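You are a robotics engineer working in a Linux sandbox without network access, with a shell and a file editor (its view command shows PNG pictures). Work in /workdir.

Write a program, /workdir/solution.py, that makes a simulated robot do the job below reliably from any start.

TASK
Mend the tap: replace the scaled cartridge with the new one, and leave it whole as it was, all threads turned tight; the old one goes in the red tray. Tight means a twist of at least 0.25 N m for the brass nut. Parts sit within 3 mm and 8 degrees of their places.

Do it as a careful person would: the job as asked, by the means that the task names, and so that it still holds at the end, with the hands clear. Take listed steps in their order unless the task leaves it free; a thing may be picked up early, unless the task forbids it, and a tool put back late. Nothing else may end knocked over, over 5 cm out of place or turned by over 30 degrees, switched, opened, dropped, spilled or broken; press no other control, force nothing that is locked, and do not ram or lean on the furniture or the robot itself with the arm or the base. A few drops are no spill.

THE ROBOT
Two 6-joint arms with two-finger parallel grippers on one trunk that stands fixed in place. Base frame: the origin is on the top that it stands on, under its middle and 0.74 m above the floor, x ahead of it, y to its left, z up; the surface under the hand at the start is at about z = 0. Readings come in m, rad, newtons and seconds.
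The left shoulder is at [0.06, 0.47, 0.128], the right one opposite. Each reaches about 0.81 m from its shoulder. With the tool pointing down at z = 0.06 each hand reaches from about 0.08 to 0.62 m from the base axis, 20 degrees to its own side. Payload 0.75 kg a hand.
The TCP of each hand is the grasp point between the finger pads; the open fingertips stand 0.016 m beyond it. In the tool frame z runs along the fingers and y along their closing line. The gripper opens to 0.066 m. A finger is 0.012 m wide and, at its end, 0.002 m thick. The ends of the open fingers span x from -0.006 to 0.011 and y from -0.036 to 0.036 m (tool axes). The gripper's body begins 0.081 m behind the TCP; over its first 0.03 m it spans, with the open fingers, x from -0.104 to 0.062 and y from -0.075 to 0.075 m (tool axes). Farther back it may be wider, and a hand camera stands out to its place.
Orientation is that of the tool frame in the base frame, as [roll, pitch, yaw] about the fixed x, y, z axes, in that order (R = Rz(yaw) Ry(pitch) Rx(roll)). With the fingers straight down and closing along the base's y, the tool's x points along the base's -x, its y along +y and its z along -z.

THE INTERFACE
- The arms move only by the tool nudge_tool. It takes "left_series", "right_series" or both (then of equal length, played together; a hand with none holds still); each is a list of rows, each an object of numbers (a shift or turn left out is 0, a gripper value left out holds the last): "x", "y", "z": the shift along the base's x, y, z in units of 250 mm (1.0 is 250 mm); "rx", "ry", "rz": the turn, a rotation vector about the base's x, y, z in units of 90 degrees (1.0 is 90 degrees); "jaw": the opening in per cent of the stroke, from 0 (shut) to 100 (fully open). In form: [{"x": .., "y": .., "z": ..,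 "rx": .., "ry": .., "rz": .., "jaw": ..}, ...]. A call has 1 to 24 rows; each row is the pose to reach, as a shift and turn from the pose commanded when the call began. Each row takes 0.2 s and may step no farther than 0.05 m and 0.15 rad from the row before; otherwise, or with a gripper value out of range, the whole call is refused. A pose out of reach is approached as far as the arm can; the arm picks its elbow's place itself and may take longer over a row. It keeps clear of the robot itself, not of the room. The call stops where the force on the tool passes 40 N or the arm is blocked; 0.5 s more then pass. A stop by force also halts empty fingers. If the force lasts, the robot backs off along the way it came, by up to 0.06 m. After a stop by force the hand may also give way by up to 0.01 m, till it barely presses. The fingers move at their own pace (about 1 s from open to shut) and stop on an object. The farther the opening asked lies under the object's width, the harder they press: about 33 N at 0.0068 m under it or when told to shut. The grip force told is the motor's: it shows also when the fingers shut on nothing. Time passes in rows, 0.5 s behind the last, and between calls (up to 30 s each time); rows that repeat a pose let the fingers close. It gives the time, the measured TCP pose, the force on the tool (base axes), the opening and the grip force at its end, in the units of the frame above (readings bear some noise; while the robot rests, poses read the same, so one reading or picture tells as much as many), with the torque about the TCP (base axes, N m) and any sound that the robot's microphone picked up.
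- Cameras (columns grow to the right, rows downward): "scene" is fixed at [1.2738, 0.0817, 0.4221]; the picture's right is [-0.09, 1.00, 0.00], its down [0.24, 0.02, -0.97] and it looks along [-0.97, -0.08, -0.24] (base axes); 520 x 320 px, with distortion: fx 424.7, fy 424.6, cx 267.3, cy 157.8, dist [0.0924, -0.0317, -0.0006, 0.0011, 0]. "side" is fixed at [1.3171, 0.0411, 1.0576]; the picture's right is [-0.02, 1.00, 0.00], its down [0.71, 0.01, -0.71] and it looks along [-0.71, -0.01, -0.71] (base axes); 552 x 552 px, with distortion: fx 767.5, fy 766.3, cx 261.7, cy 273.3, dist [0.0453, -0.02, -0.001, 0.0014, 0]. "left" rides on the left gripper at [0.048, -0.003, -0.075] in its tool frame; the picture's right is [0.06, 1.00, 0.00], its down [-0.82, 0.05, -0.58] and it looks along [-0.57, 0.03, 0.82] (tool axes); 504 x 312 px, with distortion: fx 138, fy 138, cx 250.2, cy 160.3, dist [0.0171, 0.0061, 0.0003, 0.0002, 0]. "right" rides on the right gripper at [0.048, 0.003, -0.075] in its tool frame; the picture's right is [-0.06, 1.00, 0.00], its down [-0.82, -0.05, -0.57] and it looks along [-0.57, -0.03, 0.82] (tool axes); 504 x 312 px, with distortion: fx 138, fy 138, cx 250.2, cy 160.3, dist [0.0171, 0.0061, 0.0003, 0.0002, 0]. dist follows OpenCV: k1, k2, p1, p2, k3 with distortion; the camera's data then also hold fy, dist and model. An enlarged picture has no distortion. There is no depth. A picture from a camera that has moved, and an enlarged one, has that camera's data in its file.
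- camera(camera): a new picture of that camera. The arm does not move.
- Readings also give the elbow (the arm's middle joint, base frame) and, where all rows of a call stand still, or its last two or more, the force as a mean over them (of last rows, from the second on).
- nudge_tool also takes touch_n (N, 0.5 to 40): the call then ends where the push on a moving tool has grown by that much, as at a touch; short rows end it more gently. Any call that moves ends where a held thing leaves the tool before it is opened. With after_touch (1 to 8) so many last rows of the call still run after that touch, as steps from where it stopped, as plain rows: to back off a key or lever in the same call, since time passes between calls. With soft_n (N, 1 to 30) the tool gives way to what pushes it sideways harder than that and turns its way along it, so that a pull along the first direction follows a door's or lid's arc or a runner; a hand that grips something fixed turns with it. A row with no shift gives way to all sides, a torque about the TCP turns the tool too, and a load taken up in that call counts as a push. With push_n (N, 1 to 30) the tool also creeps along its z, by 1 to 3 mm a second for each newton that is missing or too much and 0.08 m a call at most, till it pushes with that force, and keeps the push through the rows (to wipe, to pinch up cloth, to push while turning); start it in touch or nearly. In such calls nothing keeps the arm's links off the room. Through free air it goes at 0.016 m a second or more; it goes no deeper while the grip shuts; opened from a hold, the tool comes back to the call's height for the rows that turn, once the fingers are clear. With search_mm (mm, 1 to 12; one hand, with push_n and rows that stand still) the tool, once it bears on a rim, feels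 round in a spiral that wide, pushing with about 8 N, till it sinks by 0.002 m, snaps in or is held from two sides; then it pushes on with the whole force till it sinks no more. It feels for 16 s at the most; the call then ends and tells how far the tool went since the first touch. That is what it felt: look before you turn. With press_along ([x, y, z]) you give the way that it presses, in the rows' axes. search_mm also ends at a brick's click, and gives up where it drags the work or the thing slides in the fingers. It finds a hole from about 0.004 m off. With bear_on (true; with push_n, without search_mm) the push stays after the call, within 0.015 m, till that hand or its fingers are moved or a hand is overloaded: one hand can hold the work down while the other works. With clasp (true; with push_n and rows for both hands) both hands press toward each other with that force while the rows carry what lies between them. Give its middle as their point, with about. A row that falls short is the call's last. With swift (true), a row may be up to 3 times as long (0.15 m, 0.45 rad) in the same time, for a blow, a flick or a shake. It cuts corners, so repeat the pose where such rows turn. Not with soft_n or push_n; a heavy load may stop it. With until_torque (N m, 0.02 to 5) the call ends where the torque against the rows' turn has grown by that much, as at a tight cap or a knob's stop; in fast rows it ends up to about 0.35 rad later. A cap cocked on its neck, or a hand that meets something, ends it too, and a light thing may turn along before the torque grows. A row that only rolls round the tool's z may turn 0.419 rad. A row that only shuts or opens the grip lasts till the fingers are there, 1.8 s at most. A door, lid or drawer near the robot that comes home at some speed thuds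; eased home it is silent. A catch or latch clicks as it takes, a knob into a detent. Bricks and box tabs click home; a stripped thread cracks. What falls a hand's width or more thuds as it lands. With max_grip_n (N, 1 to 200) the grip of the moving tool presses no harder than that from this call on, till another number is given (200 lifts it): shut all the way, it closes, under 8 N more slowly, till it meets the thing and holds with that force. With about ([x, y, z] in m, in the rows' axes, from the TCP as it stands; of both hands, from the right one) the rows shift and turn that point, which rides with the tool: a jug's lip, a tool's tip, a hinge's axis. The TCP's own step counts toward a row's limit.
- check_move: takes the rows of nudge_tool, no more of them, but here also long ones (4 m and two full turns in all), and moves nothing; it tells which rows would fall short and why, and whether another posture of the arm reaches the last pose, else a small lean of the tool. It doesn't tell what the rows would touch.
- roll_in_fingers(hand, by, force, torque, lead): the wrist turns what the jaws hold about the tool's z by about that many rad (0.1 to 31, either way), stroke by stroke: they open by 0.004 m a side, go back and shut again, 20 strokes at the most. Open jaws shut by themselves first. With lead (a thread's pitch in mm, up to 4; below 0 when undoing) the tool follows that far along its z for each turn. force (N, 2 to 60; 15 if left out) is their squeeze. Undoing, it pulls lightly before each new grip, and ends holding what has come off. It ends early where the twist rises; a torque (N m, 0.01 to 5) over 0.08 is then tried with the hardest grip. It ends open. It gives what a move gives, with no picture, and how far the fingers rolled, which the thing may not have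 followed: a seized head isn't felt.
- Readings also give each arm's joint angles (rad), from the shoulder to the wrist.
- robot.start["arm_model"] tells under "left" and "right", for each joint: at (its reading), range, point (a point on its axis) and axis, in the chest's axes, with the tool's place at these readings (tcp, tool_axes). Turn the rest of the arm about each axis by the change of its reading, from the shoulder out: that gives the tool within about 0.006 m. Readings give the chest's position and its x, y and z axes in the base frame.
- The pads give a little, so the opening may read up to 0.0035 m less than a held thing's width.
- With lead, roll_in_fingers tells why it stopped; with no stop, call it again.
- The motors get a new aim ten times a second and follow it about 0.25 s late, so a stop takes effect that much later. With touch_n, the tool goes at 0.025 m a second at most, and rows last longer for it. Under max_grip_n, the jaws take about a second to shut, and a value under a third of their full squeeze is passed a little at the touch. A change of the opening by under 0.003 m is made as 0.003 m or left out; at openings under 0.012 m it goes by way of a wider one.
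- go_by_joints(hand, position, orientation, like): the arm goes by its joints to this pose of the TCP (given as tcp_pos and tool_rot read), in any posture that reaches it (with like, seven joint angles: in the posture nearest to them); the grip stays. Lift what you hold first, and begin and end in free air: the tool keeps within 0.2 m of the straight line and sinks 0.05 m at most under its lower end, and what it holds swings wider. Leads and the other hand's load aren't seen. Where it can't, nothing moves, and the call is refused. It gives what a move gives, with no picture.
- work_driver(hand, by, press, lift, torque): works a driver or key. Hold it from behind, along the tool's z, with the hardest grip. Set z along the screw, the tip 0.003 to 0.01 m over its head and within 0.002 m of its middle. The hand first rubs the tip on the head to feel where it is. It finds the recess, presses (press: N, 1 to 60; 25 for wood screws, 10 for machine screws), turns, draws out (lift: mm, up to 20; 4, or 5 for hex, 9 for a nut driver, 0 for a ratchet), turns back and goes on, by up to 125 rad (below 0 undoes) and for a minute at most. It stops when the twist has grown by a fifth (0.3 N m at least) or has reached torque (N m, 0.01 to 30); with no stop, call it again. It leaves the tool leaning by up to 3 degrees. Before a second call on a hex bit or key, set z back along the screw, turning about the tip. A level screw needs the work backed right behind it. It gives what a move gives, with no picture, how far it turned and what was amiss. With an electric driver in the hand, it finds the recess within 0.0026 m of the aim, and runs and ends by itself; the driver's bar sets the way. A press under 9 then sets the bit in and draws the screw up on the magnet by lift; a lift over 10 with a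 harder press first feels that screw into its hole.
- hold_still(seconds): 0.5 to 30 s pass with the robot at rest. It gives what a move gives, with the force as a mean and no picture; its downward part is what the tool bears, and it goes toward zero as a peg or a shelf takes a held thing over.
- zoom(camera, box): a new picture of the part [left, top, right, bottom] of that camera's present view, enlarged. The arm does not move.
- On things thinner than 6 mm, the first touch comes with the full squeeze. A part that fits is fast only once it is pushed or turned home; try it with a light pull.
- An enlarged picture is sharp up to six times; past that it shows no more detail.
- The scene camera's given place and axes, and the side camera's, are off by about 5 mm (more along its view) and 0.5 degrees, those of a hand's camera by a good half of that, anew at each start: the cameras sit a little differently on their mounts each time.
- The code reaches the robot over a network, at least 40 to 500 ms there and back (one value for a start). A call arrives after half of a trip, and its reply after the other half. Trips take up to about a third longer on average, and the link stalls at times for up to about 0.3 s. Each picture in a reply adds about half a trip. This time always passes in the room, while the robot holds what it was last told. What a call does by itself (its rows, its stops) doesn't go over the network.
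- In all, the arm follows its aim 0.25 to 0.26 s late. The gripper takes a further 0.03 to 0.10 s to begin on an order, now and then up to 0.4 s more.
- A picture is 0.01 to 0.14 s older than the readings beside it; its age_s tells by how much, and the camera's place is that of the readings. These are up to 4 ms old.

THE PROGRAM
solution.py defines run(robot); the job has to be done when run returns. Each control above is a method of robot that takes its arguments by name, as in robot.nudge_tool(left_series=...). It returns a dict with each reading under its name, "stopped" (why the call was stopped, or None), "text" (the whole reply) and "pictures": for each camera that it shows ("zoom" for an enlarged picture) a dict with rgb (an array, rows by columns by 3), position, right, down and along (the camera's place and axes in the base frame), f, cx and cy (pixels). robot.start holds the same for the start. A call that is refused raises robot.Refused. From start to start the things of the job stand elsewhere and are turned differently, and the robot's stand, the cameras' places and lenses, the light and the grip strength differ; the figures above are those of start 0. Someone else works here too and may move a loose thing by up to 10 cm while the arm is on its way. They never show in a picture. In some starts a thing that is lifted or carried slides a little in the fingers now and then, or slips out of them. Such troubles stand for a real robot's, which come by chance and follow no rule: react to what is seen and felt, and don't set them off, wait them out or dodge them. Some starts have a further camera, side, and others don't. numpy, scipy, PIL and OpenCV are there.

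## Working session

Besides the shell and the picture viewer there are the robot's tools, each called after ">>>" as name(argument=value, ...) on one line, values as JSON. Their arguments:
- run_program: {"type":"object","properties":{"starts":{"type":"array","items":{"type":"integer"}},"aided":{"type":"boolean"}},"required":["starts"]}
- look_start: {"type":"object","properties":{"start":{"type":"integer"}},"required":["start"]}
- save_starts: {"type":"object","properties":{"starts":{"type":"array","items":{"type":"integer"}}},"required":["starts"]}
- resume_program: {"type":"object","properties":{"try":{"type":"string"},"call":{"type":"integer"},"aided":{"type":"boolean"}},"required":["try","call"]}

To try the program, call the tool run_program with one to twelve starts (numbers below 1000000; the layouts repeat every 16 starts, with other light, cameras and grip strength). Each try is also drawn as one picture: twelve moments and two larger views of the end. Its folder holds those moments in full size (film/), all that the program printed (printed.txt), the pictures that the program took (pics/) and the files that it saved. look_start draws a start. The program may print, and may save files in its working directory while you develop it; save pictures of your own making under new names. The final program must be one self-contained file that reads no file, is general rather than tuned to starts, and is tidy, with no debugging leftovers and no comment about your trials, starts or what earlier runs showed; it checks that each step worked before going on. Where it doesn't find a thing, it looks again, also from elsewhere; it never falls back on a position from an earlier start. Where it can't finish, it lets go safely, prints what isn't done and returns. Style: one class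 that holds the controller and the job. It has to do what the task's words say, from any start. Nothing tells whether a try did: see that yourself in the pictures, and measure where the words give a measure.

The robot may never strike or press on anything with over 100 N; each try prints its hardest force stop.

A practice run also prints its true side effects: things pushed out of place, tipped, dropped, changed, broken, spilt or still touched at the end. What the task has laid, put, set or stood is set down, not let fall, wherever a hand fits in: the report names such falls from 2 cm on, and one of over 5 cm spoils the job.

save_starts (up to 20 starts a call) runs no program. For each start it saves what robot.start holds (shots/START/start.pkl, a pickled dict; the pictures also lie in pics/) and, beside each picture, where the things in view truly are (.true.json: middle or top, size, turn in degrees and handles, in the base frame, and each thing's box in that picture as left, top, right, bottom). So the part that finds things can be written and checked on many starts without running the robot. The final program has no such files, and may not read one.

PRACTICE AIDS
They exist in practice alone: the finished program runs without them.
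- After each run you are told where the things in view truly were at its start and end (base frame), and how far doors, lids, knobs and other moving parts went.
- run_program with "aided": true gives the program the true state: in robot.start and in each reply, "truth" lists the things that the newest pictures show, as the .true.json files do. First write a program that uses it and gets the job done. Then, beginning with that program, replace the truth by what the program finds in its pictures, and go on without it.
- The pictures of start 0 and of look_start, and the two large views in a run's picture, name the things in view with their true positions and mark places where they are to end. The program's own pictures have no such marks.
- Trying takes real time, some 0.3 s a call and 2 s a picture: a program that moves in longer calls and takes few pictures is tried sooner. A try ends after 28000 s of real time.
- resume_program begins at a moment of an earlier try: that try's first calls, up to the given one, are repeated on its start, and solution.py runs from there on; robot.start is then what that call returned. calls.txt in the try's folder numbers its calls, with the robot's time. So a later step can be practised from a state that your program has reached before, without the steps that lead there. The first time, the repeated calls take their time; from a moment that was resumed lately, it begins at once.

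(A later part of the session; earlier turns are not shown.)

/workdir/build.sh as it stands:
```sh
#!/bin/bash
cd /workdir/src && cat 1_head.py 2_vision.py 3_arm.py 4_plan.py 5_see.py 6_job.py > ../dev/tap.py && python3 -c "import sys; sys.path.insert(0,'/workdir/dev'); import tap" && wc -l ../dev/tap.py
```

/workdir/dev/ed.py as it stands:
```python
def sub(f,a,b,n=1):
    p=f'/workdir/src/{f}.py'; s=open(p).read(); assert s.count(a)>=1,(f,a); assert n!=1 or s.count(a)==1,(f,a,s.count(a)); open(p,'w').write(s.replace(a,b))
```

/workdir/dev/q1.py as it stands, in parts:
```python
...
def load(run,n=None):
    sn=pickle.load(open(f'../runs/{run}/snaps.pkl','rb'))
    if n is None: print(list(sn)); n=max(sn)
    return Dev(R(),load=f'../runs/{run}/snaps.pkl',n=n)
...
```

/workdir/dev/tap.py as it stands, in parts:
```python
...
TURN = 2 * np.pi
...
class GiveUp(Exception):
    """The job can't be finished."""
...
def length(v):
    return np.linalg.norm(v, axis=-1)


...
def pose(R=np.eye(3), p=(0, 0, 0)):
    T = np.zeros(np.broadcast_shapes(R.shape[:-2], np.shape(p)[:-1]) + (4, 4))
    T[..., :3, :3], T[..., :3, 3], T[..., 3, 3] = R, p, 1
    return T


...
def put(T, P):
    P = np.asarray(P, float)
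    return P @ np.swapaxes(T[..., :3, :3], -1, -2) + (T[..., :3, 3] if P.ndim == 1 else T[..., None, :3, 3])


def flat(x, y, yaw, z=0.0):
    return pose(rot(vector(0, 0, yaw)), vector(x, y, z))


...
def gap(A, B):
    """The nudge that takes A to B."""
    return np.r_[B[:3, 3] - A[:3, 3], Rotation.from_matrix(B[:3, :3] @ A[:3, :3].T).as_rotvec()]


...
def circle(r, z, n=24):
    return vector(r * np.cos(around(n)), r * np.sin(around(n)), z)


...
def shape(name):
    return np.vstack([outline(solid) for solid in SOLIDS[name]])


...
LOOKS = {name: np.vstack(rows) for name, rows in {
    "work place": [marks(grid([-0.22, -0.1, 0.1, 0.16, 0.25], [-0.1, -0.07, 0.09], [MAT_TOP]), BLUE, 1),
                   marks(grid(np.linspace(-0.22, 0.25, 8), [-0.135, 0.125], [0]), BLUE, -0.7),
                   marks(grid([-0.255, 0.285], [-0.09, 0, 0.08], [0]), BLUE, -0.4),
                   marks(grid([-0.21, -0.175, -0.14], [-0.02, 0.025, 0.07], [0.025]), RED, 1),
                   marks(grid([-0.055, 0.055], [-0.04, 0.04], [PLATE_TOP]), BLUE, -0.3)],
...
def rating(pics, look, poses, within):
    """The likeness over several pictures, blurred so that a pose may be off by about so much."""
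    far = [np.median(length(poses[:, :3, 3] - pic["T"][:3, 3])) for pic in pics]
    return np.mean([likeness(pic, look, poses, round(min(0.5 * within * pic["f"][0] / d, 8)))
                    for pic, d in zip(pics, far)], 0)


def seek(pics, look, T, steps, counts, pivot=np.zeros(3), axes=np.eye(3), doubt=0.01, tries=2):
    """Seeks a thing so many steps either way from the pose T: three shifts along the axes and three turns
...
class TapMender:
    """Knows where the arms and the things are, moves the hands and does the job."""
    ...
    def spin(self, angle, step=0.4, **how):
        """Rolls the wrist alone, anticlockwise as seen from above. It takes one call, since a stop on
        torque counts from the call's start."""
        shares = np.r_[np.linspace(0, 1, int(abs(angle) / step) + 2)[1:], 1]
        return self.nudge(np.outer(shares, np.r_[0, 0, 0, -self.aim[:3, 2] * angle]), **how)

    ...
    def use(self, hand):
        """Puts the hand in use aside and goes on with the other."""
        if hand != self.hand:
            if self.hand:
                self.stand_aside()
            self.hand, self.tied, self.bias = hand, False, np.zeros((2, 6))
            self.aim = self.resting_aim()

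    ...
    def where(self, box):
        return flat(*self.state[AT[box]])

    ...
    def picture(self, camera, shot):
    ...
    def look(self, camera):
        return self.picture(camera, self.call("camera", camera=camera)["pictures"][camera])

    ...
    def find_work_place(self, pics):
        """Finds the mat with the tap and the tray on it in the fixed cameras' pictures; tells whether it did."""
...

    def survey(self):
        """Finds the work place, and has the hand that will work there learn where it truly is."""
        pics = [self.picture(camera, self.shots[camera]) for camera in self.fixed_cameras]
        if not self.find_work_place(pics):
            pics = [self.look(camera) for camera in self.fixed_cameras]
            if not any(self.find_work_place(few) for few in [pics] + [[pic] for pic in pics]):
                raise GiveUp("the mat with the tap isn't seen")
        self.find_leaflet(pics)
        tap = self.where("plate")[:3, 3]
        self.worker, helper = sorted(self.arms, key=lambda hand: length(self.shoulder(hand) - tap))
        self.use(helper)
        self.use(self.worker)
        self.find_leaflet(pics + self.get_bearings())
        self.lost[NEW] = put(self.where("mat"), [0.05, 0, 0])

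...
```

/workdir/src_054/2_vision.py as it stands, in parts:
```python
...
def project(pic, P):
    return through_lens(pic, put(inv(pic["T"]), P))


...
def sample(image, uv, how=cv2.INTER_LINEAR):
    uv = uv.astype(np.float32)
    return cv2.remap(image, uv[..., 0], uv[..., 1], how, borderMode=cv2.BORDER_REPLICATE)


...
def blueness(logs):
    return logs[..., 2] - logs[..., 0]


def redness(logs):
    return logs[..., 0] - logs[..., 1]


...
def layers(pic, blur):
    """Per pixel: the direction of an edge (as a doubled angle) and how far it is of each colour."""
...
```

```bash
cd /workdir/dev && cat > w1.py <<'E'
import pickle,sys,glob,time,numpy as np,tap
from tap import *
np.set_printoptions(precision=2,suppress=True,linewidth=200)
class R:
    class Refused(Exception): pass
    def __init__(s,n): s.start=pickle.load(open(f'../shots/{n}/start.pkl','rb'))
def truth(n):
    import json
    for f in glob.glob(f'../shots/{n}/pics/*.true.json'):
        j=json.load(open(f)); j=j if isinstance(j,list) else j.get('things',j)
        for t in j:
            if t['name']=='tap body': return flat(t['centre'][0],t['centre'][1],np.radians(t['yaw']))@pose(p=[-0.028,0,0])
def cands(n,cams=None):
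    b=TapMender(R(n)); Tt=truth(n); pics=[b.picture(c,b.shots[c]) for c in cams or b.fixed_cameras]
    fits=seek(pics, LOOKS["work place"], flat(0.4, 0, 0), [0.022, 0.022, 0, 0, 0, TURN / 48],[14, 22, 0, 0, 0, 24], doubt=0, tries=8)
    print(n,cams,'true score',[float('%.2f'%rating([p],LOOKS['work place'],Tt[None],0)[0]) for p in pics])
    for sc,T in fits: d=gap(Tt,T); print('   %.2f'%sc,d[:2]*1e3,'%.0f'%np.degrees(d[5]))
if __name__=='__main__':
    for cams in (None,['scene'],['side']): cands(421,cams)
E
python w1.py; grep -n -B2 -A22 '^def rating' ../src/2_vision.py; grep -n -i -A14 'def work_place\|"work place"' ../src/2_vision.py ../src/1_head.py | head -60
```

```text
421 None true score [0.57, 0.56]
   0.61 [-32.14  22.86] 23
   0.58 [10.78  4.17] -0
   0.58 [ -38.86 -263.45] -98
   0.58 [ -41.27 -265.49] -99
   0.56 [-141.77 -298.92] -130
   0.56 [  27.34 -240.89] -79
   0.55 [-111.48   51.31] 45
   0.55 [-170.03 -296.49] -138
421 ['scene'] true score [0.57]
   0.67 [-47.74  42.13] 33
   0.67 [  43.18 -217.98] -68
   0.66 [  21.9  -245.73] -77
   0.66 [-33.51  23.88] 24
   0.64 [-149.23   40.  ] 65
   0.63 [-181.16 -292.67] -149
   0.63 [16.69 -7.09] 4
   0.61 [-138.63 -303.11] -136
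421 ['side'] true score [0.56]
   0.60 [-54.11  15.86] 15
   0.60 [-54.15  16.  ] 15
   0.60 [ 7.5  16.57] -2
   0.60 [-52.56  17.95] 15
   0.59 [22.58 -9.98] -6
   0.56 [ -20.12 -226.65] -86
   0.55 [  12.62 -120.05] -47
   0.54 [ 11.69 243.33] -91
283-
284-
285:def rating(pics, look, poses, within):
286-    """The likeness over several pictures, blurred so that a pose may be off by about so much."""
287-    far = [np.median(length(poses[:, :3, 3] - pic["T"][:3, 3])) for pic in pics]
288-    return np.mean([likeness(pic, look, poses, round(min(0.5 * within * pic["f"][0] / d, 8)))
289-                    for pic, d in zip(pics, far)], 0)
290-
291-
292-def seek(pics, look, T, steps, counts, pivot=np.zeros(3), axes=np.eye(3), doubt=0.01, tries=2):
293-    """Seeks a thing so many steps either way from the pose T: three shifts along the axes and three turns
294-    about them, round its pivot. Going far costs doubt. Gives the fits as (likeness, pose), the best first."""
295-    random, free = np.random.default_rng(0), np.flatnonzero(steps)
296-    scale = (np.kron(np.eye(2), axes) * steps)[:, free]
297-
298-    def merit(x, within):
299-        return rating(pics, look, jolted(T, pivot, x @ scale.T), within * steps[0]) - doubt * np.log1p(dot(x, x))
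300-
301-    seeds = grid(*[np.arange(-counts[k], counts[k] + 1) for k in free])
302-    score, fits = merit(seeds, 1), []
303-    for _ in range(tries):
304-        x, cov = seeds[score.argmax()], 0.5 * np.eye(len(free))
305-        score[length(seeds - x) < 2.5] = -1
306-        for _ in range(9):
307-            tried = random.multivariate_normal(x, cov, 160)
../src/2_vision.py:216:    "work place": [marks(grid([-0.22, -0.1, 0.1, 0.16, 0.25], [-0.1, -0.07, 0.09], [MAT_TOP]), BLUE, 1),
../src/2_vision.py-217-                   marks(grid(np.linspace(-0.22, 0.25, 8), [-0.135, 0.125], [0]), BLUE, -0.7),
../src/2_vision.py-218-                   marks(grid([-0.255, 0.285], [-0.09, 0, 0.08], [0]), BLUE, -0.4),
../src/2_vision.py-219-                   marks(grid([-0.21, -0.175, -0.14], [-0.02, 0.025, 0.07], [0.025]), RED, 1),
../src/2_vision.py-220-                   marks(grid([-0.055, 0.055], [-0.04, 0.04], [PLATE_TOP]), BLUE, -0.3)],
../src/2_vision.py-221-    "tray": [marks(grid([-0.04, 0, 0.04], [-0.05, 0, 0.05], [0.025]), RED, 1),
../src/2_vision.py-222-             marks(grid([-0.058, 0.058], [-0.05, 0, 0.05], [0.025]), RED, -0.3),
../src/2_vision.py-223-             marks(grid([-0.04, 0, 0.04], [-0.068, 0.068], [0.025]), RED, -0.3)],
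../src/2_vision.py-224-    "plate": [marks(grid([-0.06, 0, 0.06], [-0.046, 0.046], [PLATE_TOP]), BLUE, -1),
../src/2_vision.py-225-              marks(grid([-0.06, 0, 0.06], [-0.046, 0.046], [PLATE_TOP]), RED, -0.3),
../src/2_vision.py-226-              marks(grid([-0.082, 0.082], [-0.045, -0.03, 0.03, 0.045], [MAT_TOP]), BLUE, 0.5),
../src/2_vision.py-227-              marks(grid([-0.06, -0.03, 0.03, 0.06], [-0.067, 0.067], [MAT_TOP]), BLUE, 0.5)],
../src/2_vision.py-228-    "leaflet": [marks(on_leaflet(*grid([0.062, 0.074], [0.14, 0.23, 0.32]), *grid([0.1, 0.14], [0.13, 0.33]), (-0.076, 0.17),
../src/2_vision.py-229-                                 (-0.04, 0.1), (-0.02, 0.085), (-0.06, 0.2), (-0.18, 0.615), (-0.15, 0.575)), DARK, 1),
../src/2_vision.py-230-                marks(on_leaflet(*grid(np.linspace(-0.13, 0.19, 6), [0.03, 0.95]), *grid([0.04, -0.09], [0.25, 0.33]),
```

```bash
cd /workdir/dev && grep -n -A14 "^def marks" ../src/2_vision.py; sed -n '/^def layers/,/^def rating/p' ../src/2_vision.py | head -70; grep -n -A22 "^def edge_score" ../src/2_vision.py; grep -n "^BOXES" -A3 ../src/1_head.py; cat > w2.py <<'E'
from w1 import *
import os
for n in sorted(map(int,os.listdir('../shots'))):
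    b=TapMender(R(n)); Tt=truth(n); pics=[b.picture(c,b.shots[c]) for c in b.fixed_cameras]
    print(n,[float('%.2f'%rating([p],LOOKS['work place'],Tt[None],0)[0]) for p in pics],end='; ')
E
python w2.py
```

```text
148:def marks(P, layer, weight, along=UP, faces=(UP, UP), cone=0.0):
149-    """Rows of a look: place, direction, two faces of which one must face the eye within a cone (its
150-    cosine), layer and weight (below 0: anything but that colour)."""
151-    columns = [np.broadcast_to(v, P.shape) for v in (P, along, *faces)]
152-    return np.hstack(columns + [np.tile([cone, layer, weight / len(P)], (len(P), 1))])
153-
154-
155-def slanted(slope, n):
156-    """Directions all round, rising by that angle."""
157-    return circle(np.cos(slope), np.sin(slope), n)
158-
159-
160-def rim(r, z, weight, slopes=(0, 1.57), cone=0.0, n=24):
161-    """A round edge between two faces whose normals rise by these angles."""
162-    return marks(circle(r, z, n), EDGE, weight, np.cross(UP, circle(1, 0, n)), [slanted(a, n) for a in slopes], cone)
def layers(pic, blur):
    """Per pixel: the direction of an edge (as a doubled angle) and how far it is of each colour."""
    if "layers" not in pic:
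        logs = cv2.GaussianBlur(np.log(pic["rgb"] + 20), (0, 0), 0.8)
        dy, dx = np.gradient(logs, axis=(0, 1))
        xx, yy, xy = (cv2.GaussianBlur(dot(a, b), (0, 0), 0.7) for a, b in ((dx, dx), (dy, dy), (dx, dy)))
        strength = xx + yy + 0.04 ** 2
        blue, red, light = blueness(logs), redness(logs), logs.mean(-1)
        pic["layers"] = {0: np.stack([
            (xx - yy) / strength, 2 * xy / strength, ramp(blue, 0.25, 0.5), ramp(logs[..., 2] - logs[..., 1], 0.28, 0.42),
            ramp(red, 0.3, 0.6), ramp(-blue, 0.2, 0.5) * ramp(red, 0.55, 0.35), ramp(light, 4.1, 3.7),
            ramp(light, 4.3, 4.8) * ramp(np.abs(blue), 0.45, 0.25)], -1).astype(np.float32)}
    if blur not in pic["layers"]:
        pic["layers"][blur] = cv2.GaussianBlur(pic["layers"][0], (0, 0), blur)
    return pic["layers"][blur]


def marks(P, layer, weight, along=UP, faces=(UP, UP), cone=0.0):
    """Rows of a look: place, direction, two faces of which one must face the eye within a cone (its
    cosine), layer and weight (below 0: anything but that colour)."""
    columns = [np.broadcast_to(v, P.shape) for v in (P, along, *faces)]
    return np.hstack(columns + [np.tile([cone, layer, weight / len(P)], (len(P), 1))])


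def slanted(slope, n):
    """Directions all round, rising by that angle."""
    return circle(np.cos(slope), np.sin(slope), n)


def rim(r, z, weight, slopes=(0, 1.57), cone=0.0, n=24):
    """A round edge between two faces whose normals rise by these angles."""
    return marks(circle(r, z, n), EDGE, weight, np.cross(UP, circle(1, 0, n)), [slanted(a, n) for a in slopes], cone)


def curve(profile, weight, n=32):
    """A smooth round face (r, z, slope), which shows as an edge where the view grazes it; it has no direction."""
    return np.vstack([marks(circle(r, z, n), EDGE, 8 * weight / len(profile), 0, [slanted(a, n)] * 2) for r, z, a in profile])


def wall(r, foot, top, weight):
    return curve([(r, z, 0) for z in np.linspace(foot, top, 4)], weight)


def ridge(a, b, weight, faces=(UP, UP), n=6):
    return marks(np.linspace(a, b, n), EDGE, weight, unit(np.subtract(b, a)), faces)


def bar(T, half, weight, n):
    """The long edges of a box at T, and those of its far end."""
    x, y, z = T[:3, :3].T * np.array(half)[:, None]
    rows = []
    for a, b in ((y, z), (z, -y), (-y, -z), (-z, y)):
        rows += [ridge(T[:3, 3] + a + b - 0.8 * x, T[:3, 3] + a + b + 0.8 * x, weight, unit(np.array([a, b])), n),
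                 ridge(T[:3, 3] + x + a - 0.6 * b, T[:3, 3] + x + a + 0.6 * b, weight * length(b) / half[0], unit(np.array([a, x])), 3)]
    return np.vstack(rows)


def face(layer, r, z, weight, slope=1.57, n=12):
    return marks(circle(r, z, n), layer, weight, faces=[slanted(slope, n)] * 2, cone=0.15)


def speck(at, layer, r=0.0026):
    rows = np.vstack([rim(r, 0, 0.25, (1.57, 1.57), 0.2, 8), face(layer, r / 2, 0, 0.15, n=4)])
    rows[:, :3] += at
    return rows


def off_handle(rows):
    """The marks on that side of the lever's hub which its handle doesn't cover."""
    return rows[rows[:, 0] < 0.01]
79:def edge_score(name, a, b):
80-    """How much the log colours a inside and b outside look like that box's edge."""
81-    brighter = (b - a).mean(-1)
82-    if name == "mat":
83-        return np.minimum(blueness(a - b) - 0.2, brighter) * (redness(b) < 0.3) * (blueness(a) > 0.25)
84-    if name == "plate":
85-        return (blueness(b - a) - 0.12) * (redness(a) < 0.15) * (brighter > -0.3) * (blueness(b) > 0.3)
86-    return (redness(a - b) - 0.3) * (redness(a) > 0.3)
87-
88-
89-def find_edges(pic, name, T, reach, mask):
90-    """Seeks the box's outline within reach pixels: the points found, their pixels and normals,
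91-    and how many were in view."""
92-    E = box_edges(name, put(inv(T), pic["T"][:3, 3]))
93-    P, along, across = limb(E, T, pic["T"][:3, 3])
94-    at = project(pic, P)
95-    along = unit(project(pic, P + 1e-4 * along) - at)
96-    normal = along[:, ::-1] * [1, -1]
97-    normal *= np.sign(dot(normal, project(pic, P + 1e-4 * across) - at))[:, None]
98-    s = np.arange(-reach - 4, reach + 4.01, 0.5)
99-    uv = at[:, None] + s[:, None] * normal[:, None]
100-    colour = sum(sample(pic["rgb"], uv + k * along[:, None]) for k in (-1, 0, 1)) / 3
101-    free = inside(pic, uv) & (put(inv(pic["T"]), P)[:, 2:] > 0.01) & (sample(mask, uv, cv2.INTER_NEAREST) == 0)
18:BOXES = {"mat": (0.5, 0.22, 0.0, 0.008, 0.001, 0.008),
19-         "plate": (0.14, 0.11, 0.008, 0.024, 0.0015, 0.004),
20-         "tray": (0.095, 0.1155, 0.008, 0.028, 0.0015, 0.005)}
21-MAT_TOP, TRAY_FLOOR, PLATE_TOP, NECK_TOP, STEM_TOP = 0.008, 0.012, 0.024, 0.1, 0.136
0 [0.84, 0.87]; 1 [0.86, 0.89]; 2 [0.77, 0.95]; 3 [0.8, 0.89]; 4 [0.75, 0.82]; 5 [0.67, 0.88]; 6 [0.6, 0.69]; 8 [0.63, 0.84]; 9 [0.81, 0.85]; 10 [0.76, 0.87]; 11 [0.84, 0.87]; 12 [0.85, 0.94]; 13 [0.88, 0.87]; 14 [0.79, 0.87]; 15 [0.81, 0.96]; 16 [0.88, 0.95]; 17 [0.83, 0.83]; 20 [0.74, 0.97]; 21 [0.73, 0.87]; 22 [0.72, 0.79]; 23 [0.78, 0.88]; 25 [0.96, 0.97]; 31 [0.79, 0.81]; 37 [0.84, 0.87]; 39 [0.82, 0.88]; 41 [0.86, 0.99]; 55 [0.78, 0.82]; 421 [0.57, 0.56]; 437 [0.63, 0.88]; 438 [0.82, 0.93]; 453 [0.9, 0.87]; 454 [0.84, 0.82]; 469 [0.58, 0.84]; 470 [0.69, 0.76]; 485 [0.79, 0.96]; 486 [0.8, 0.87]; 501 [0.66, 0.95]; 502 [0.96, 0.85]; 517 [0.84, 0.64]; 518 [0.63, 0.89]; 533 [0.88, 0.94]; 534 [0.59, 0.78]; 549 [0.83, 0.93]; 550 [0.78, 0.89]; 565 [0.69, 0.89]; 566 [0.9, 0.92]; 581 [0.82, 0.75]; 
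```

```bash
cd /workdir/dev && grep -n -A4 "^def blueness\|^def redness" ../src/2_vision.py; sed -n '/^def likeness/,/^def rating/p' ../src/2_vision.py; cat > w3.py <<'E'
from w1 import *
rows=[]
for n in map(int,sys.argv[1:]):
    b=TapMender(R(n)); Tt=truth(n); tiles=[]
    for c in b.fixed_cameras:
        p=b.picture(c,b.shots[c]); L=layers(p,0); look=LOOKS['work place']; uv=project(p,put(Tt,look[:,:3]))
        lo=(uv.min(0)-25).clip(0).astype(int); hi=(uv.max(0)+25).astype(int)
        logs=cv2.GaussianBlur(np.log(p['rgb']+20),(0,0),.8)
        for im in (p['rgb'][...,::-1].copy(),np.dstack([L[...,2],0*L[...,2],L[...,4]])*255):
            k=min(380/(hi-lo)[0],300/(hi-lo)[1]); t=cv2.resize(np.ascontiguousarray(im[lo[1]:hi[1],lo[0]:hi[0]]).astype(np.uint8),None,fx=k,fy=k)
            for (u,v),w in zip((uv-lo)*k,look[:,-1]): cv2.circle(t,(int(u),int(v)),2,(0,255,0) if w>0 else (0,255,255),-1)
            tiles.append(np.pad(t[:300,:380],((0,300-min(t.shape[0],300)),(0,380-min(t.shape[1],380)),(0,0))))
        print(n,c,'mat blueness',np.percentile(sample(blueness(logs).astype(np.float32),uv[:15]),[10,50,90]),'tray red',np.percentile(sample(redness(logs).astype(np.float32),uv[37:46]),[10,50,90]))
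    rows.append(np.hstack(tiles))
cv2.imwrite('v.png',np.vstack(rows))
E
python w3.py 421 469 534
```

```text
44:def blueness(logs):
45-    return logs[..., 2] - logs[..., 0]
46-
47-
48:def redness(logs):
49-    return logs[..., 0] - logs[..., 1]
50-
51-
52-def ramp(value, none, full):
def likeness(pic, look, poses, blur=0):
    """How well the picture shows a thing of that look at each pose: 0 for chance, 1 at best. It is
    lower where less than the picture's least share of the thing would show."""
    if len(poses) > 600:
        return np.concatenate([likeness(pic, look, part, blur) for part in np.array_split(poses, len(poses) // 500 + 1)])
    look, T = look.astype(np.float32), (inv(pic["T"]) @ poses).astype(np.float32)
    weights = visible(look, -dot(np.swapaxes(T[:, :3, :3], 1, 2), T[:, None, :3, 3]))
    i, j = np.nonzero(weights)
    smooth, layer = ~look[:, 3:6].any(1), look[j, 13].astype(int)
    Q = (T[:, :3, :3] @ look[:, :3].T + T[:, :3, 3:])[i, :, j]
    A = (T[:, :3, :3] @ np.where(smooth[:, None], look[:, 6:9], look[:, 3:6]).T)[i, :, j]
    nx, ny = np.where(smooth[j], A.T[:2], np.cross(Q, A).T[:2])
    uv = through_lens(pic, Q)
    seen = inside(pic, uv)
    u, v = (uv + 0.5).astype(int).T * seen
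    weight, maps = weights[i, j] * seen * (pic["mask"][v, u] == 0), layers(pic, blur)
    value = maps[v, u, layer]
    value = np.where(layer == EDGE, (value * (nx * nx - ny * ny) + maps[v, u, SKEW] * 2 * nx * ny) / (nx * nx + ny * ny + 1e-12), value)
    value = np.where(look[j, 14] < 0, 1 - value, value)
    total, shown = (np.bincount(i, w, len(poses)) for w in (weight * value, weight))
    return total / np.maximum(shown, pic["least"] * weights.sum(1) + 1e-9)


def rating(pics, look, poses, within):
421 scene mat blueness [0.08 0.18 0.25] tray red [0.04 0.48 0.87]
421 side mat blueness [0.18 0.27 0.36] tray red [-0.02  0.25  0.77]
469 scene mat blueness [0.01 0.15 0.29] tray red [0.   0.5  0.73]
469 side mat blueness [0.27 0.38 0.41] tray red [0.64 0.82 1.07]
534 scene mat blueness [-0.49  0.34  0.39] tray red [0.06 0.23 0.77]
534 side mat blueness [0.28 0.32 0.36] tray red [0.66 0.77 0.96]
```

View /workdir/dev/v.png

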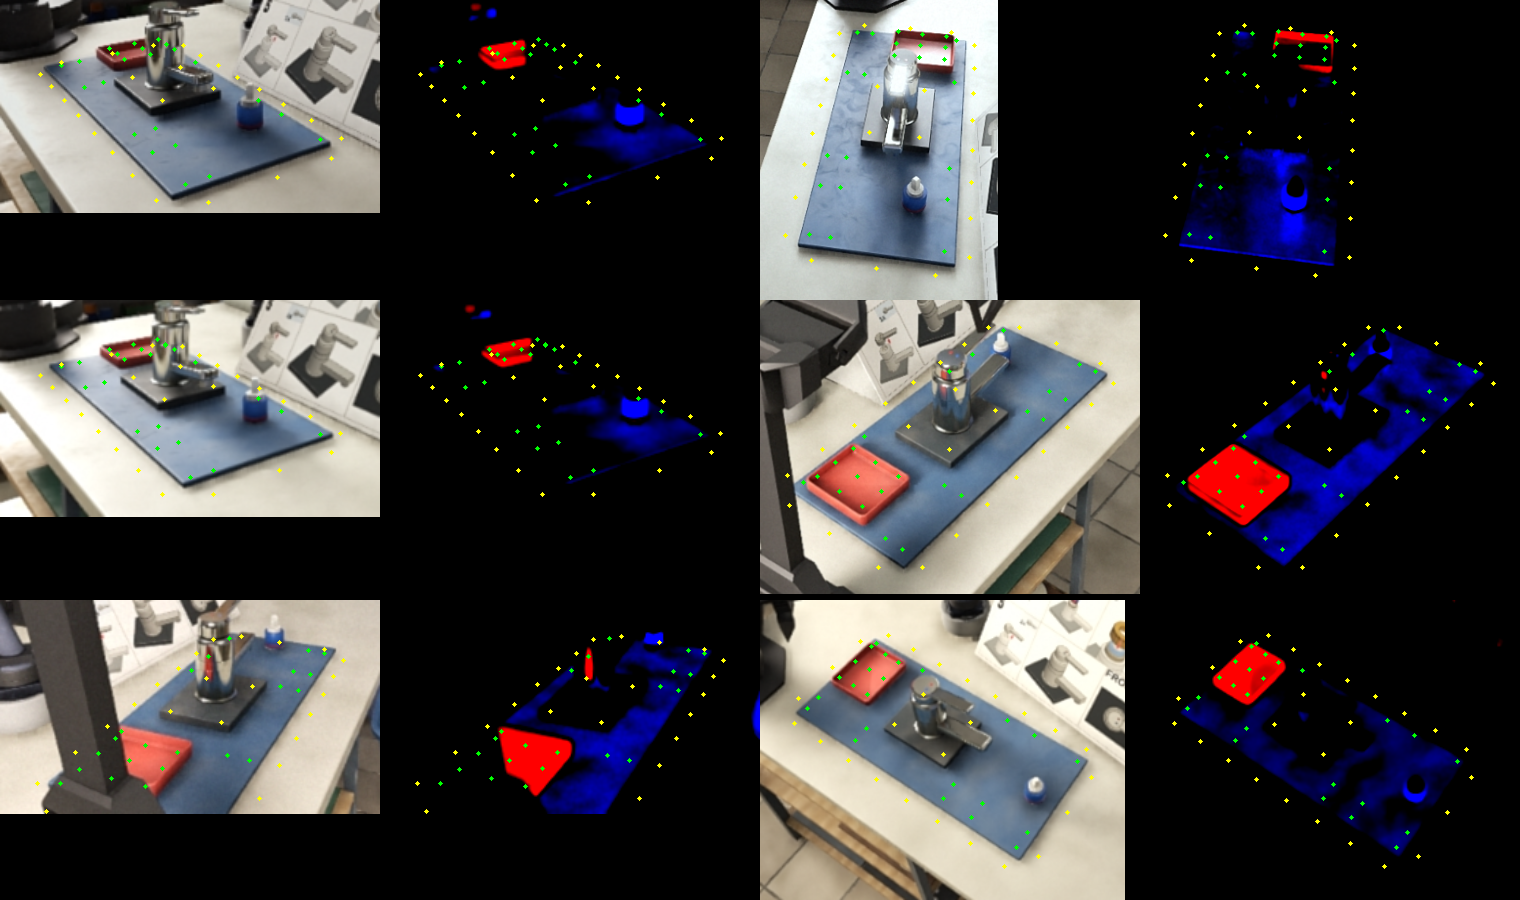

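>>> save_starts(starts=[600,601,602,603,604,605,606,607,608,609,610,611,612,615,616,617,618,619,620,621])

```text
shots/600: start.pkl, pics/000_scene.true.json, pics/000_right.true.json, pics/000_left.true.json, pics/000_side.true.json
shots/601: start.pkl, pics/000_scene.true.json, pics/000_right.true.json, pics/000_left.true.json, pics/000_side.true.json
start 602: the simulator could not run this start; take another
shots/603: start.pkl, pics/000_scene.true.json, pics/000_right.true.json, pics/000_left.true.json, pics/000_side.true.json
shots/604: start.pkl, pics/000_scene.true.json, pics/000_right.true.json, pics/000_left.true.json, pics/000_side.true.json
shots/605: start.pkl, pics/000_scene.true.json, pics/000_right.true.json, pics/000_left.true.json, pics/000_side.true.json
shots/606: start.pkl, pics/000_scene.true.json, pics/000_right.true.json, pics/000_left.true.json, pics/000_side.true.json
shots/607: start.pkl, pics/000_scene.true.json, pics/000_right.true.json, pics/000_left.true.json, pics/000_side.true.json
shots/608: start.pkl, pics/000_scene.true.json, pics/000_right.true.json, pics/000_left.true.json, pics/000_side.true.json
shots/609: start.pkl, pics/000_scene.true.json, pics/000_right.true.json, pics/000_left.true.json, pics/000_side.true.json
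shots/610: start.pkl, pics/000_scene.true.json, pics/000_right.true.json, pics/000_left.true.json, pics/000_side.true.json
shots/611: start.pkl, pics/000_scene.true.json, pics/000_right.true.json, pics/000_left.true.json, pics/000_side.true.json
shots/612: start.pkl, pics/000_scene.true.json, pics/000_right.true.json, pics/000_left.true.json, pics/000_side.true.json
shots/615: start.pkl, pics/000_scene.true.json, pics/000_right.true.json, pics/000_left.true.json, pics/000_side.true.json
shots/616: start.pkl, pics/000_scene.true.json, pics/000_right.true.json, pics/000_left.true.json, pics/000_side.true.json
shots/617: start.pkl, pics/000_scene.true.json, pics/000_right.true.json, pics/000_left.true.json, pics/000_side.true.json
shots/618: start.pkl, pics/000_scene.true.json, pics/000_right.true.json, pics/000_left.true.json, pics/000_side.true.json
shots/619: start.pkl, pics/000_scene.true.json, pics/000_right.true.json, pics/000_left.true.json, pics/000_side.true.json
shots/620: start.pkl, pics/000_scene.true.json, pics/000_right.true.json, pics/000_left.true.json, pics/000_side.true.json
start 621: the simulator could not run this start; take another
```

>>> save_starts(starts=[582,597,598,613,614,629,630,645,646,661,662,677,678,693,694,709,710,725,726,741])

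```text
shots/582: start.pkl, pics/000_scene.true.json, pics/000_right.true.json, pics/000_left.true.json, pics/000_side.true.json
shots/597: start.pkl, pics/000_scene.true.json, pics/000_right.true.json, pics/000_left.true.json, pics/000_side.true.json
shots/598: start.pkl, pics/000_scene.true.json, pics/000_right.true.json, pics/000_left.true.json, pics/000_side.true.json
shots/613: start.pkl, pics/000_scene.true.json, pics/000_right.true.json, pics/000_left.true.json, pics/000_side.true.json
shots/614: start.pkl, pics/000_scene.true.json, pics/000_right.true.json, pics/000_left.true.json, pics/000_side.true.json
shots/629: start.pkl, pics/000_scene.true.json, pics/000_right.true.json, pics/000_left.true.json, pics/000_side.true.json
shots/630: start.pkl, pics/000_scene.true.json, pics/000_right.true.json, pics/000_left.true.json, pics/000_side.true.json
shots/645: start.pkl, pics/000_scene.true.json, pics/000_right.true.json, pics/000_left.true.json, pics/000_side.true.json
shots/646: start.pkl, pics/000_scene.true.json, pics/000_right.true.json, pics/000_left.true.json, pics/000_side.true.json
shots/661: start.pkl, pics/000_scene.true.json, pics/000_right.true.json, pics/000_left.true.json, pics/000_side.true.json
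shots/662: start.pkl, pics/000_scene.true.json, pics/000_right.true.json, pics/000_left.true.json, pics/000_side.true.json
shots/677: start.pkl, pics/000_scene.true.json, pics/000_right.true.json, pics/000_left.true.json, pics/000_side.true.json
shots/678: start.pkl, pics/000_scene.true.json, pics/000_right.true.json, pics/000_left.true.json, pics/000_side.true.json
shots/693: start.pkl, pics/000_scene.true.json, pics/000_right.true.json, pics/000_left.true.json, pics/000_side.true.json
shots/694: start.pkl, pics/000_scene.true.json, pics/000_right.true.json, pics/000_left.true.json, pics/000_side.true.json
shots/709: start.pkl, pics/000_scene.true.json, pics/000_right.true.json, pics/000_left.true.json, pics/000_side.true.json
shots/710: start.pkl, pics/000_scene.true.json, pics/000_right.true.json, pics/000_left.true.json, pics/000_side.true.json
shots/725: start.pkl, pics/000_scene.true.json, pics/000_right.true.json, pics/000_left.true.json, pics/000_side.true.json
shots/726: start.pkl, pics/000_scene.true.json, pics/000_right.true.json, pics/000_left.true.json, pics/000_side.true.json
shots/741: start.pkl, pics/000_scene.true.json, pics/000_right.true.json, pics/000_left.true.json, pics/000_side.true.json
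```

```bash
cd /workdir && grep -n "self.register(\|fixed_cameras" src/*.py; grep -n -A10 "^SPREADS" src/1_head.py; sed -n '/def seen_on_tap/,$p' src/5_see.py | head -40
```

```text
src/3_arm.py:12:        self.fixed_cameras = [camera for camera in self.shots if camera not in self.arms]
src/5_see.py:111:        for box, (agreed, in_view) in self.register(pic).items():
src/5_see.py:127:            agreed, in_view = np.sum([self.register(pic, (14, 7, 4, 3))["mat"] for pic in pics], 0)
src/5_see.py:140:        agreed, in_view = self.register(pic)[box]
src/6_job.py:17:        pics = [self.picture(camera, self.shots[camera]) for camera in self.fixed_cameras]
src/6_job.py:19:            pics = [self.look(camera) for camera in self.fixed_cameras]
src/6_job.py:36:            self.register(pics[-1], (10, 5, 3) if roll else (25, 14, 7, 4, 3))
src/6_job.py:346:                    self.find_leaflet([self.look(camera) for camera in self.fixed_cameras])
79:SPREADS = {"left": [0.03, 0.02, 0.03, 0.06, 0.05, 0.02], "right": [0.03, 0.02, 0.03, 0.06, 0.05, 0.02],
80-           "left eye": [0.002] * 3 + [0.005] * 3, "right eye": [0.002] * 3 + [0.005] * 3,
81-           "scene": [0.005, 0.005, 0.01] + [0.008] * 3, "side": [0.005, 0.005, 0.01] + [0.008] * 3,
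82-           "mat": [0.004, 0.004, 0.02], "plate": [0.004, 0.004, 0.02], "tray": [0.008, 0.008, 0.05],
83-           "jitter": [0.0004] * 3 + [0.001] * 3}
84-ENDS = np.cumsum([len(spread) for spread in SPREADS.values()])
85-AT = {name: slice(end - len(spread), end) for (name, spread), end in zip(SPREADS.items(), ENDS)}
86-STATES = ENDS[-1]
87-
88-
89-class Retry(Exception):
    def seen_on_tap(self, name):
        """The likeness and the pose of a part on the tap, as the scene camera sees it from the side."""
        pic = self.close_up("scene", self.middle_of(name), 0.04)
        return self.match(name, pic, self.pose_of(name), [0.0015, 0, 0.0015, 0, 0.03, 0], [2, 0, 10, 0, 0, 0],
                          axes=flat(0, 0, yaw_of(pic["T"]))[:3, :3], doubt=0.005)

    def rise_of(self, name):
        """How much higher a part sits on the tap than it, or the old cartridge, did at first."""
        score, T = self.seen_on_tap(name)
        first_score, first_height = self.heights[OLD if name == NEW else name]
        if score < 0.6 * first_score:
            raise Retry(f"the {self.lose(name)} isn't seen on its seat")
        return T[2, 3] - first_height
```

```bash
cd /workdir/dev && cat > w4.py <<'E'
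from w1 import *
import os
from multiprocessing import Pool
def vivid(pic,gain):
    logs=np.log(pic["rgb"]+20); light=logs.mean(-1); blue=blueness(logs)
    pale=(light>np.percentile(light,75))&(pic["rgb"].max(-1)<250)
    cast=np.median(blue[pale]) if pale.any() else 0
    rgb=pic["rgb"].copy(); rgb[...,2]=np.exp(logs[...,0]+gain*(blue-cast))-20
    return dict(pic,rgb=rgb.clip(0,None)),cast
class B(TapMender):
    def register(s,pic,reaches):
        if pic['camera'] in s.arms: reaches=(25,14,7,4,3)
        a=super().register(pic,reaches); s.ag.append(a['mat']); return a
def one(a):
    n,cams,gain=a
    b=B(R(n)); b.ag=[]; Tt=truth(n); pics=[b.picture(c,b.shots[c]) for c in cams]; cast=0
    if gain: pics,cast=zip(*[vivid(p,gain) for p in pics])
    ok=b.find_work_place(list(pics)); d=gap(Tt,b.where('plate'))
    return n,ok,length(d[:2])*1e3,abs(np.degrees(d[5])),b.ag[-len(cams):],len(b.ag)//len(cams),cast
if __name__=='__main__':
    N=sorted(map(int,os.listdir('../shots')))
    with Pool(2) as P:
        for spec in sys.argv[1:]:
            cams,gain=spec.split(':'); cams=cams.split(','); t=time.time()
            r=P.map(one,[(n,cams,float(gain)) for n in N]); good=[x for x in r if x[1]]
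            print(spec,len(good),'/',len(r),'err mm',np.percentile([x[2] for x in good],[50,90,100]),'deg',np.percentile([x[3] for x in good],[50,90,100]),'later',sum(x[5]>1 for x in good),
                  'agree',[np.percentile([x[4][k][0]/max(x[4][k][1],1) for x in good],[0,10,50]) for k in range(len(cams))],'fail',[x[0] for x in r if not x[1]][:14],'wrong',[(x[0],round(x[2]),round(x[3])) for x in good if x[2]>40 or x[3]>8],'%.0fs'%(time.time()-t),flush=True)
E
OMP_NUM_THREADS=1 OPENBLAS_NUM_THREADS=1 timeout 570 python w4.py scene:0 scene:1 scene:1.6 scene:2.2
```

```text
scene:0 81 / 85 err mm [ 8.04 14.51 22.13] deg [0.3  0.75 2.27] later 3 agree [array([0.67, 0.84, 0.89])] fail [421, 469, 709, 710] wrong [] 43s
scene:1 83 / 85 err mm [ 8.48 13.6  22.48] deg [0.3  0.74 1.16] later 0 agree [array([0.72, 0.85, 0.89])] fail [421, 469] wrong [] 43s
scene:1.6 85 / 85 err mm [ 9.05 14.36 20.73] deg [0.36 0.69 1.2 ] later 2 agree [array([0.68, 0.86, 0.9 ])] fail [] wrong [] 41s
scene:2.2 85 / 85 err mm [ 9.25 15.81 24.16] deg [0.35 0.75 1.09] later 0 agree [array([0.74, 0.85, 0.9 ])] fail [] wrong [] 40s
```

```bash
cd /workdir/dev && OMP_NUM_THREADS=1 OPENBLAS_NUM_THREADS=1 timeout 575 python w4.py side:0 side:2 scene,side:0 scene,side:2 right:0 right:2 left:0 left:2
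```

```text
side:0 83 / 85 err mm [ 5.84  9.06 12.66] deg [0.26 0.57 0.8 ] later 1 agree [array([0.6 , 0.83, 0.9 ])] fail [421, 610] wrong [] 48s
side:2 85 / 85 err mm [ 6.3  10.3  12.97] deg [0.18 0.44 0.79] later 0 agree [array([0.82, 0.87, 0.92])] fail [] wrong [] 48s
scene,side:0 84 / 85 err mm [ 5.23  8.73 14.03] deg [0.26 0.53 0.89] later 0 agree [array([0.42, 0.82, 0.89]), array([0.38, 0.83, 0.9 ])] fail [421] wrong [] 85s
scene,side:2 85 / 85 err mm [ 6.18  9.39 16.09] deg [0.18 0.46 0.8 ] later 0 agree [array([0.76, 0.86, 0.9 ]), array([0.82, 0.87, 0.92])] fail [] wrong [] 85s
right:0 73 / 85 err mm [11.77 24.1  83.25] deg [  2.61   4.96 171.94] later 9 agree [array([0.61, 0.78, 0.87])] fail [5, 22, 437, 502, 517, 581, 582, 597, 598, 645, 661, 662] wrong [(469, 51, 6), (709, 45, 6), (741, 83, 172)] 46s
right:2 84 / 85 err mm [ 13.73  28.24 142.95] deg [2.52 3.83 7.81] later 7 agree [array([0.76, 0.85, 0.91])] fail [5] wrong [(437, 50, 1), (469, 59, 6), (597, 59, 8), (645, 143, 3), (741, 50, 7)] 42s
left:0 15 / 85 err mm [ 17.02  94.07 105.59] deg [2.17 6.26 8.8 ] later 11 agree [array([0.64, 0.75, 0.94])] fail [1, 3, 5, 6, 8, 9, 10, 11, 13, 14, 15, 21, 22, 23] wrong [(2, 43, 5), (4, 106, 0), (17, 97, 7), (604, 71, 1), (611, 90, 9)] 63s
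left:2 26 / 85 err mm [ 10.57  38.47 213.18] deg [ 1.64  3.88 92.43] later 6 agree [array([0.56, 0.93, 1.  ])] fail [3, 5, 6, 9, 11, 13, 14, 15, 21, 22, 37, 55, 421, 437] wrong [(2, 43, 6), (17, 97, 3), (619, 213, 92)] 62s
```

```bash
cd /workdir/dev && python - <<'E'
from ed import sub
sub('2_vision','''def ramp(value, none, full):''','''def vivid(pic):
    """The picture with its blues doubled against its pale parts: sheen and warm light wash out the mat."""
    rgb, logs = pic["rgb"].copy(), np.log(pic["rgb"] + 20)
    light = logs.mean(-1) * (rgb.max(-1) < 250)
    cast = np.median(blueness(logs)[light >= np.percentile(light, 75)])
    rgb[..., 2] = (np.exp(logs[..., 0] + 2 * (blueness(logs) - cast)) - 20).clip(0)
    return dict(pic, rgb=rgb)


def ramp(value, none, full):''')
sub('5_see','''        """Finds the mat with the tap and the tray on it in the fixed cameras' pictures; tells whether it did."""
        state, cov = self.state, self.cov
''','''        """Finds the mat with the tap and the tray on it in these pictures; tells whether it did."""
        state, cov, pics = self.state, self.cov, [vivid(pic) for pic in pics]
''')
sub('5_see','''            agreed, in_view = np.sum([self.register(pic, (14, 7, 4, 3))["mat"] for pic in pics], 0)
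            if agreed > max(0.55 * in_view, 50):
                return True
''','''            fits = [self.register(pic, FAR_OFF[pic["camera"] not in self.arms:]) for pic in pics]
            agreed, in_view = np.sum([[fit["mat"], fit["plate"]] for fit in fits], 0).T
            if (agreed > np.maximum(0.55 * in_view, [50, 10])).all():
                return True
''')
E
grep -n "^SURE\|^FAIR\|FAIR" ../src/1_head.py ../src/2_vision.py | head -3; sed -n '55,78p' ../src/1_head.py
```

```text
../src/1_head.py:63:FAIR, SURE, CERTAIN = 0.45, 0.55, {"lever": 0.74, "dome": 0.7, "nut": 0.8, OLD: 0.6, NEW: 0.62}
         "dome": Part(0.016 * UP, 0.032, 0, 0.088, 0.003, STEM_TOP, [(0.016 * UP, 0.0552, 24)], 0.3, ROUND_ATTITUDES),
         "nut": Part(0.01 * UP, 0.028, 0, 0.092, 0.007, STEM_TOP, [(z * UP, 0.0487, 24) for z in (0.0115, 0.007)], 0.3, ROUND_ATTITUDES),
         OLD: CARTRIDGE._replace(steepest=0.3), NEW: CARTRIDGE}
# The lever also stays when tipped onto its handle.
TIPPED = np.array([[0.9, 0, 0.436, 0.002], [0, 1, 0, 0], [-0.436, 0, 0.9, 0.01], [0, 0, 0, 1]])
Grasp = namedtuple("Grasp", "tool width")  # the tool's pose in a part's frame; what the jaws then read
TIGHT = 0.4  # N m
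# The likeness from which a thing counts as seen where it is expected, as found anywhere, and from which no better is sought.
FAIR, SURE, CERTAIN = 0.45, 0.55, {"lever": 0.74, "dome": 0.7, "nut": 0.8, OLD: 0.6, NEW: 0.62}

# ---- The robot ----

JAW, PAD, WRIST, UPPER_ARM, FOREARM = 0.066, 0.008, 0.2, 0.306, 0.3
ROLL_LIMIT = 2.85
# The corners of a finger as the hand's camera sees it; y counts from its pad.
FINGER = np.array([[0.008, 0.001, 0.017], [0.008, 0.004, 0.017], [0.014, 0.02, -0.03], [0.018, 0.045, -0.06],
                   [-0.06, 0.07, -0.1], [-0.025, 0.001, -0.08], [-0.006, 0.001, 0.017]])
STIFFNESS = np.array([43, 265, 227, 10, 37, 10.0])
# How far the command leads each joint (rad) while it goes back and while it goes on.
SLACK = np.array([[-2.4, 0, -13, -2, -3, -4.5], [1.5, -3, 0.5, 2, 4, 4]]) / 1000
SLACK_PER_M = np.array([[0, -94, 0, 0, 0, 0], [0] * 6]) / 1000

# The state of the Kalman filter, as spreads at the start: joint offsets, errors of the cameras'
# mounts, places (x, y, yaw) of the boxes, and what is left over in a single picture.
```

```bash
cd /workdir/dev && python - <<'E'
from ed import sub
sub('5_see','''FAR_OFF[pic["camera"] not in self.arms:]''','FAR_OFF')
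sub('1_head','''
# ---- The robot ----
''','''FAR_OFF = (25, 14, 7, 4, 3)  # pixels within which a camera that is new to the work place seeks edges, in turn

# ---- The robot ----
''')
sub('6_job','''    def survey(self):
        """Finds the work place, and has the hand that will work there learn where it truly is."""
        pics = [self.picture(camera, self.shots[camera]) for camera in self.fixed_cameras]
        if not self.find_work_place(pics):
            pics = [self.look(camera) for camera in self.fixed_cameras]
            if not any(self.find_work_place(few) for few in [pics] + [[pic] for pic in pics]):
                raise GiveUp("the mat with the tap isn't seen")
''','''    def other_views(self):
        """New pictures from each fixed camera, then from each hand with its wrist rolled this way and that."""
        yield from map(self.look, self.fixed_cameras)
        for hand in self.arms:
            self.use(hand)
            for roll in (self.roll(), 0, 1.5, -1.5):
                self.spin(roll - self.roll())
                yield self.look(hand)
            self.hand = None

    def survey(self):
        """Finds the work place, and has the hand that will work there learn where it truly is."""
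        pics = [self.picture(camera, self.shots[camera]) for camera in self.fixed_cameras]
        if not self.find_work_place(pics):
            if not any(self.find_work_place([pic]) for pic in self.other_views()):
                raise GiveUp("the mat with the tap isn't seen")
            for pic in pics:
                self.register(vivid(pic), FAR_OFF)
''')
sub('6_job','(10, 5, 3) if roll else (25, 14, 7, 4, 3)','(10, 5, 3) if roll else FAR_OFF')
E
../build.sh; python - <<'E'
import re
s=open('w4.py').read()
s=s.replace("        if pic['camera'] in s.arms: reaches=(25,14,7,4,3)\n","").replace("s.ag.append(a['mat'])","s.ag.append(a['mat']); s.pl=s.pl[-1:]+[a['plate']]").replace("b.ag=[];","b.ag=[]; b.pl=[];").replace("len(b.ag)//len(cams),cast","len(b.ag)//len(cams),np.sum(b.pl[-len(cams):],0)")
s=s.replace("'fail',","'plate',np.percentile([x[6][0]/x[6][1] for x in good],[0,5,50]),min(x[6][0] for x in good),'fail',")
open('w4.py','w').write(s)
E
OMP_NUM_THREADS=1 OPENBLAS_NUM_THREADS=1 timeout 575 python w4.py scene:0 side:0 scene,side:0 right:0 left:0
```

```text
1895 ../dev/tap.py
scene:0 84 / 85 err mm [ 8.88 15.32 23.41] deg [0.34 0.71 1.12] later 0 agree [array([0.76, 0.86, 0.9 ])] plate [0.83 0.95 1.08] 34 fail [469] wrong [] 44s
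side:0 85 / 85 err mm [ 6.3  10.32 13.  ] deg [0.18 0.44 0.8 ] later 0 agree [array([0.82, 0.87, 0.92])] plate [0.68 0.97 1.04] 57 fail [] wrong [] 52s
scene,side:0 85 / 85 err mm [ 6.21  9.41 16.11] deg [0.18 0.46 0.8 ] later 0 agree [array([0.76, 0.85, 0.9 ]), array([0.82, 0.87, 0.91])] plate [0.73 0.97 1.06] 93 fail [] wrong [] 95s
right:0 83 / 85 err mm [13.79 27.61 59.28] deg [2.44 3.69 7.81] later 5 agree [array([0.81, 0.85, 0.91])] plate [0.73 0.89 1.  ] 41 fail [5, 645] wrong [(437, 50, 1), (469, 59, 6), (597, 59, 8)] 46s
left:0 26 / 85 err mm [10.03 18.37 43.13] deg [1.66 3.76 5.69] later 7 agree [array([0.93, 0.95, 1.  ])] plate [1.   1.05 1.4 ] 19 fail [3, 5, 6, 9, 11, 13, 14, 15, 21, 22, 37, 55, 421, 437] wrong [(2, 43, 6)] 62s
```

```bash
cd /workdir/dev && cat > w5.py <<'E'
from w4 import *
class C(TapMender):
    def register(s,pic,reaches):
        d=gap(s.Tt,s.where('plate')); a=super().register(pic,s.re); e=gap(s.Tt,s.where('plate')); print('   ',d[:2]*1e3,'%.0f'%np.degrees(d[5]),'->',e[:2]*1e3,'%.0f'%np.degrees(e[5]),a); return a
for n in (469,421):
  for re in ((25,14,7,4,3),(14,7,4,3)):
    b=C(R(n)); b.Tt=truth(n); b.re=re; print(n,re,b.find_work_place([b.picture('scene',b.shots['scene'])]))
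E
python w5.py
```

```text
    [-1.41 -9.95] 3 -> [-12.8   -9.83] 1 {'mat': (123, 144), 'plate': (13, 37), 'tray': (44, 43)}
    [ 0.8  -9.07] 3 -> [-12.37  -9.71] 1 {'mat': (122, 144), 'plate': (13, 37), 'tray': (44, 43)}
    [-31.05  17.61] 18 -> [-20.42  -7.58] 2 {'mat': (114, 141), 'plate': (17, 66), 'tray': (52, 63)}
    [-32.05  16.79] 18 -> [-20.61  -7.64] 1 {'mat': (114, 141), 'plate': (16, 65), 'tray': (52, 63)}
    [-35.75  17.75] 19 -> [-21.25  -7.69] 2 {'mat': (115, 141), 'plate': (17, 66), 'tray': (52, 66)}
    [-206.81   42.04] 77 -> [-162.02   40.06] 77 {'mat': (4, 153), 'plate': (19, 103), 'tray': (3, 84)}
    [ 29.56 -67.78] -22 -> [  8.06 -34.36] -4 {'mat': (39, 165), 'plate': (27, 68), 'tray': (0, 40)}
    [-175.51 -294.57] -143 -> [-178.94 -288.92] -143 {'mat': (2, 150), 'plate': (0, 67), 'tray': (24, 84)}
469 (25, 14, 7, 4, 3) False
    [-1.41 -9.95] 3 -> [-12.78  -9.81] 1 {'mat': (123, 144), 'plate': (13, 37), 'tray': (44, 43)}
    [ 0.8  -9.07] 3 -> [-12.36  -9.7 ] 1 {'mat': (122, 144), 'plate': (13, 37), 'tray': (44, 43)}
    [-31.05  17.61] 18 -> [-18.52   1.65] 7 {'mat': (21, 144), 'plate': (24, 72), 'tray': (31, 68)}
    [-32.05  16.79] 18 -> [-18.7    1.25] 6 {'mat': (21, 144), 'plate': (23, 72), 'tray': (36, 68)}
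    [-35.75  17.75] 19 -> [-19.76   5.73] 9 {'mat': (18, 145), 'plate': (26, 79), 'tray': (25, 72)}
    [-206.81   42.04] 77 -> [-176.57   31.58] 73 {'mat': (0, 154), 'plate': (16, 83), 'tray': (30, 84)}
    [ 29.56 -67.78] -22 -> [ -1.   -44.15] -9 {'mat': (20, 166), 'plate': (24, 61), 'tray': (0, 43)}
    [-175.51 -294.57] -143 -> [-179.34 -288.69] -143 {'mat': (2, 150), 'plate': (0, 65), 'tray': (24, 84)}
469 (14, 7, 4, 3) False
    [  1.62 -13.4 ] -0 -> [ -3.59 -10.45] -0 {'mat': (128, 146), 'plate': (48, 54), 'tray': (43, 43)}
421 (25, 14, 7, 4, 3) True
    [  1.62 -13.4 ] -0 -> [ -3.59 -10.45] -0 {'mat': (128, 146), 'plate': (48, 54), 'tray': (43, 43)}
421 (14, 7, 4, 3) True
```

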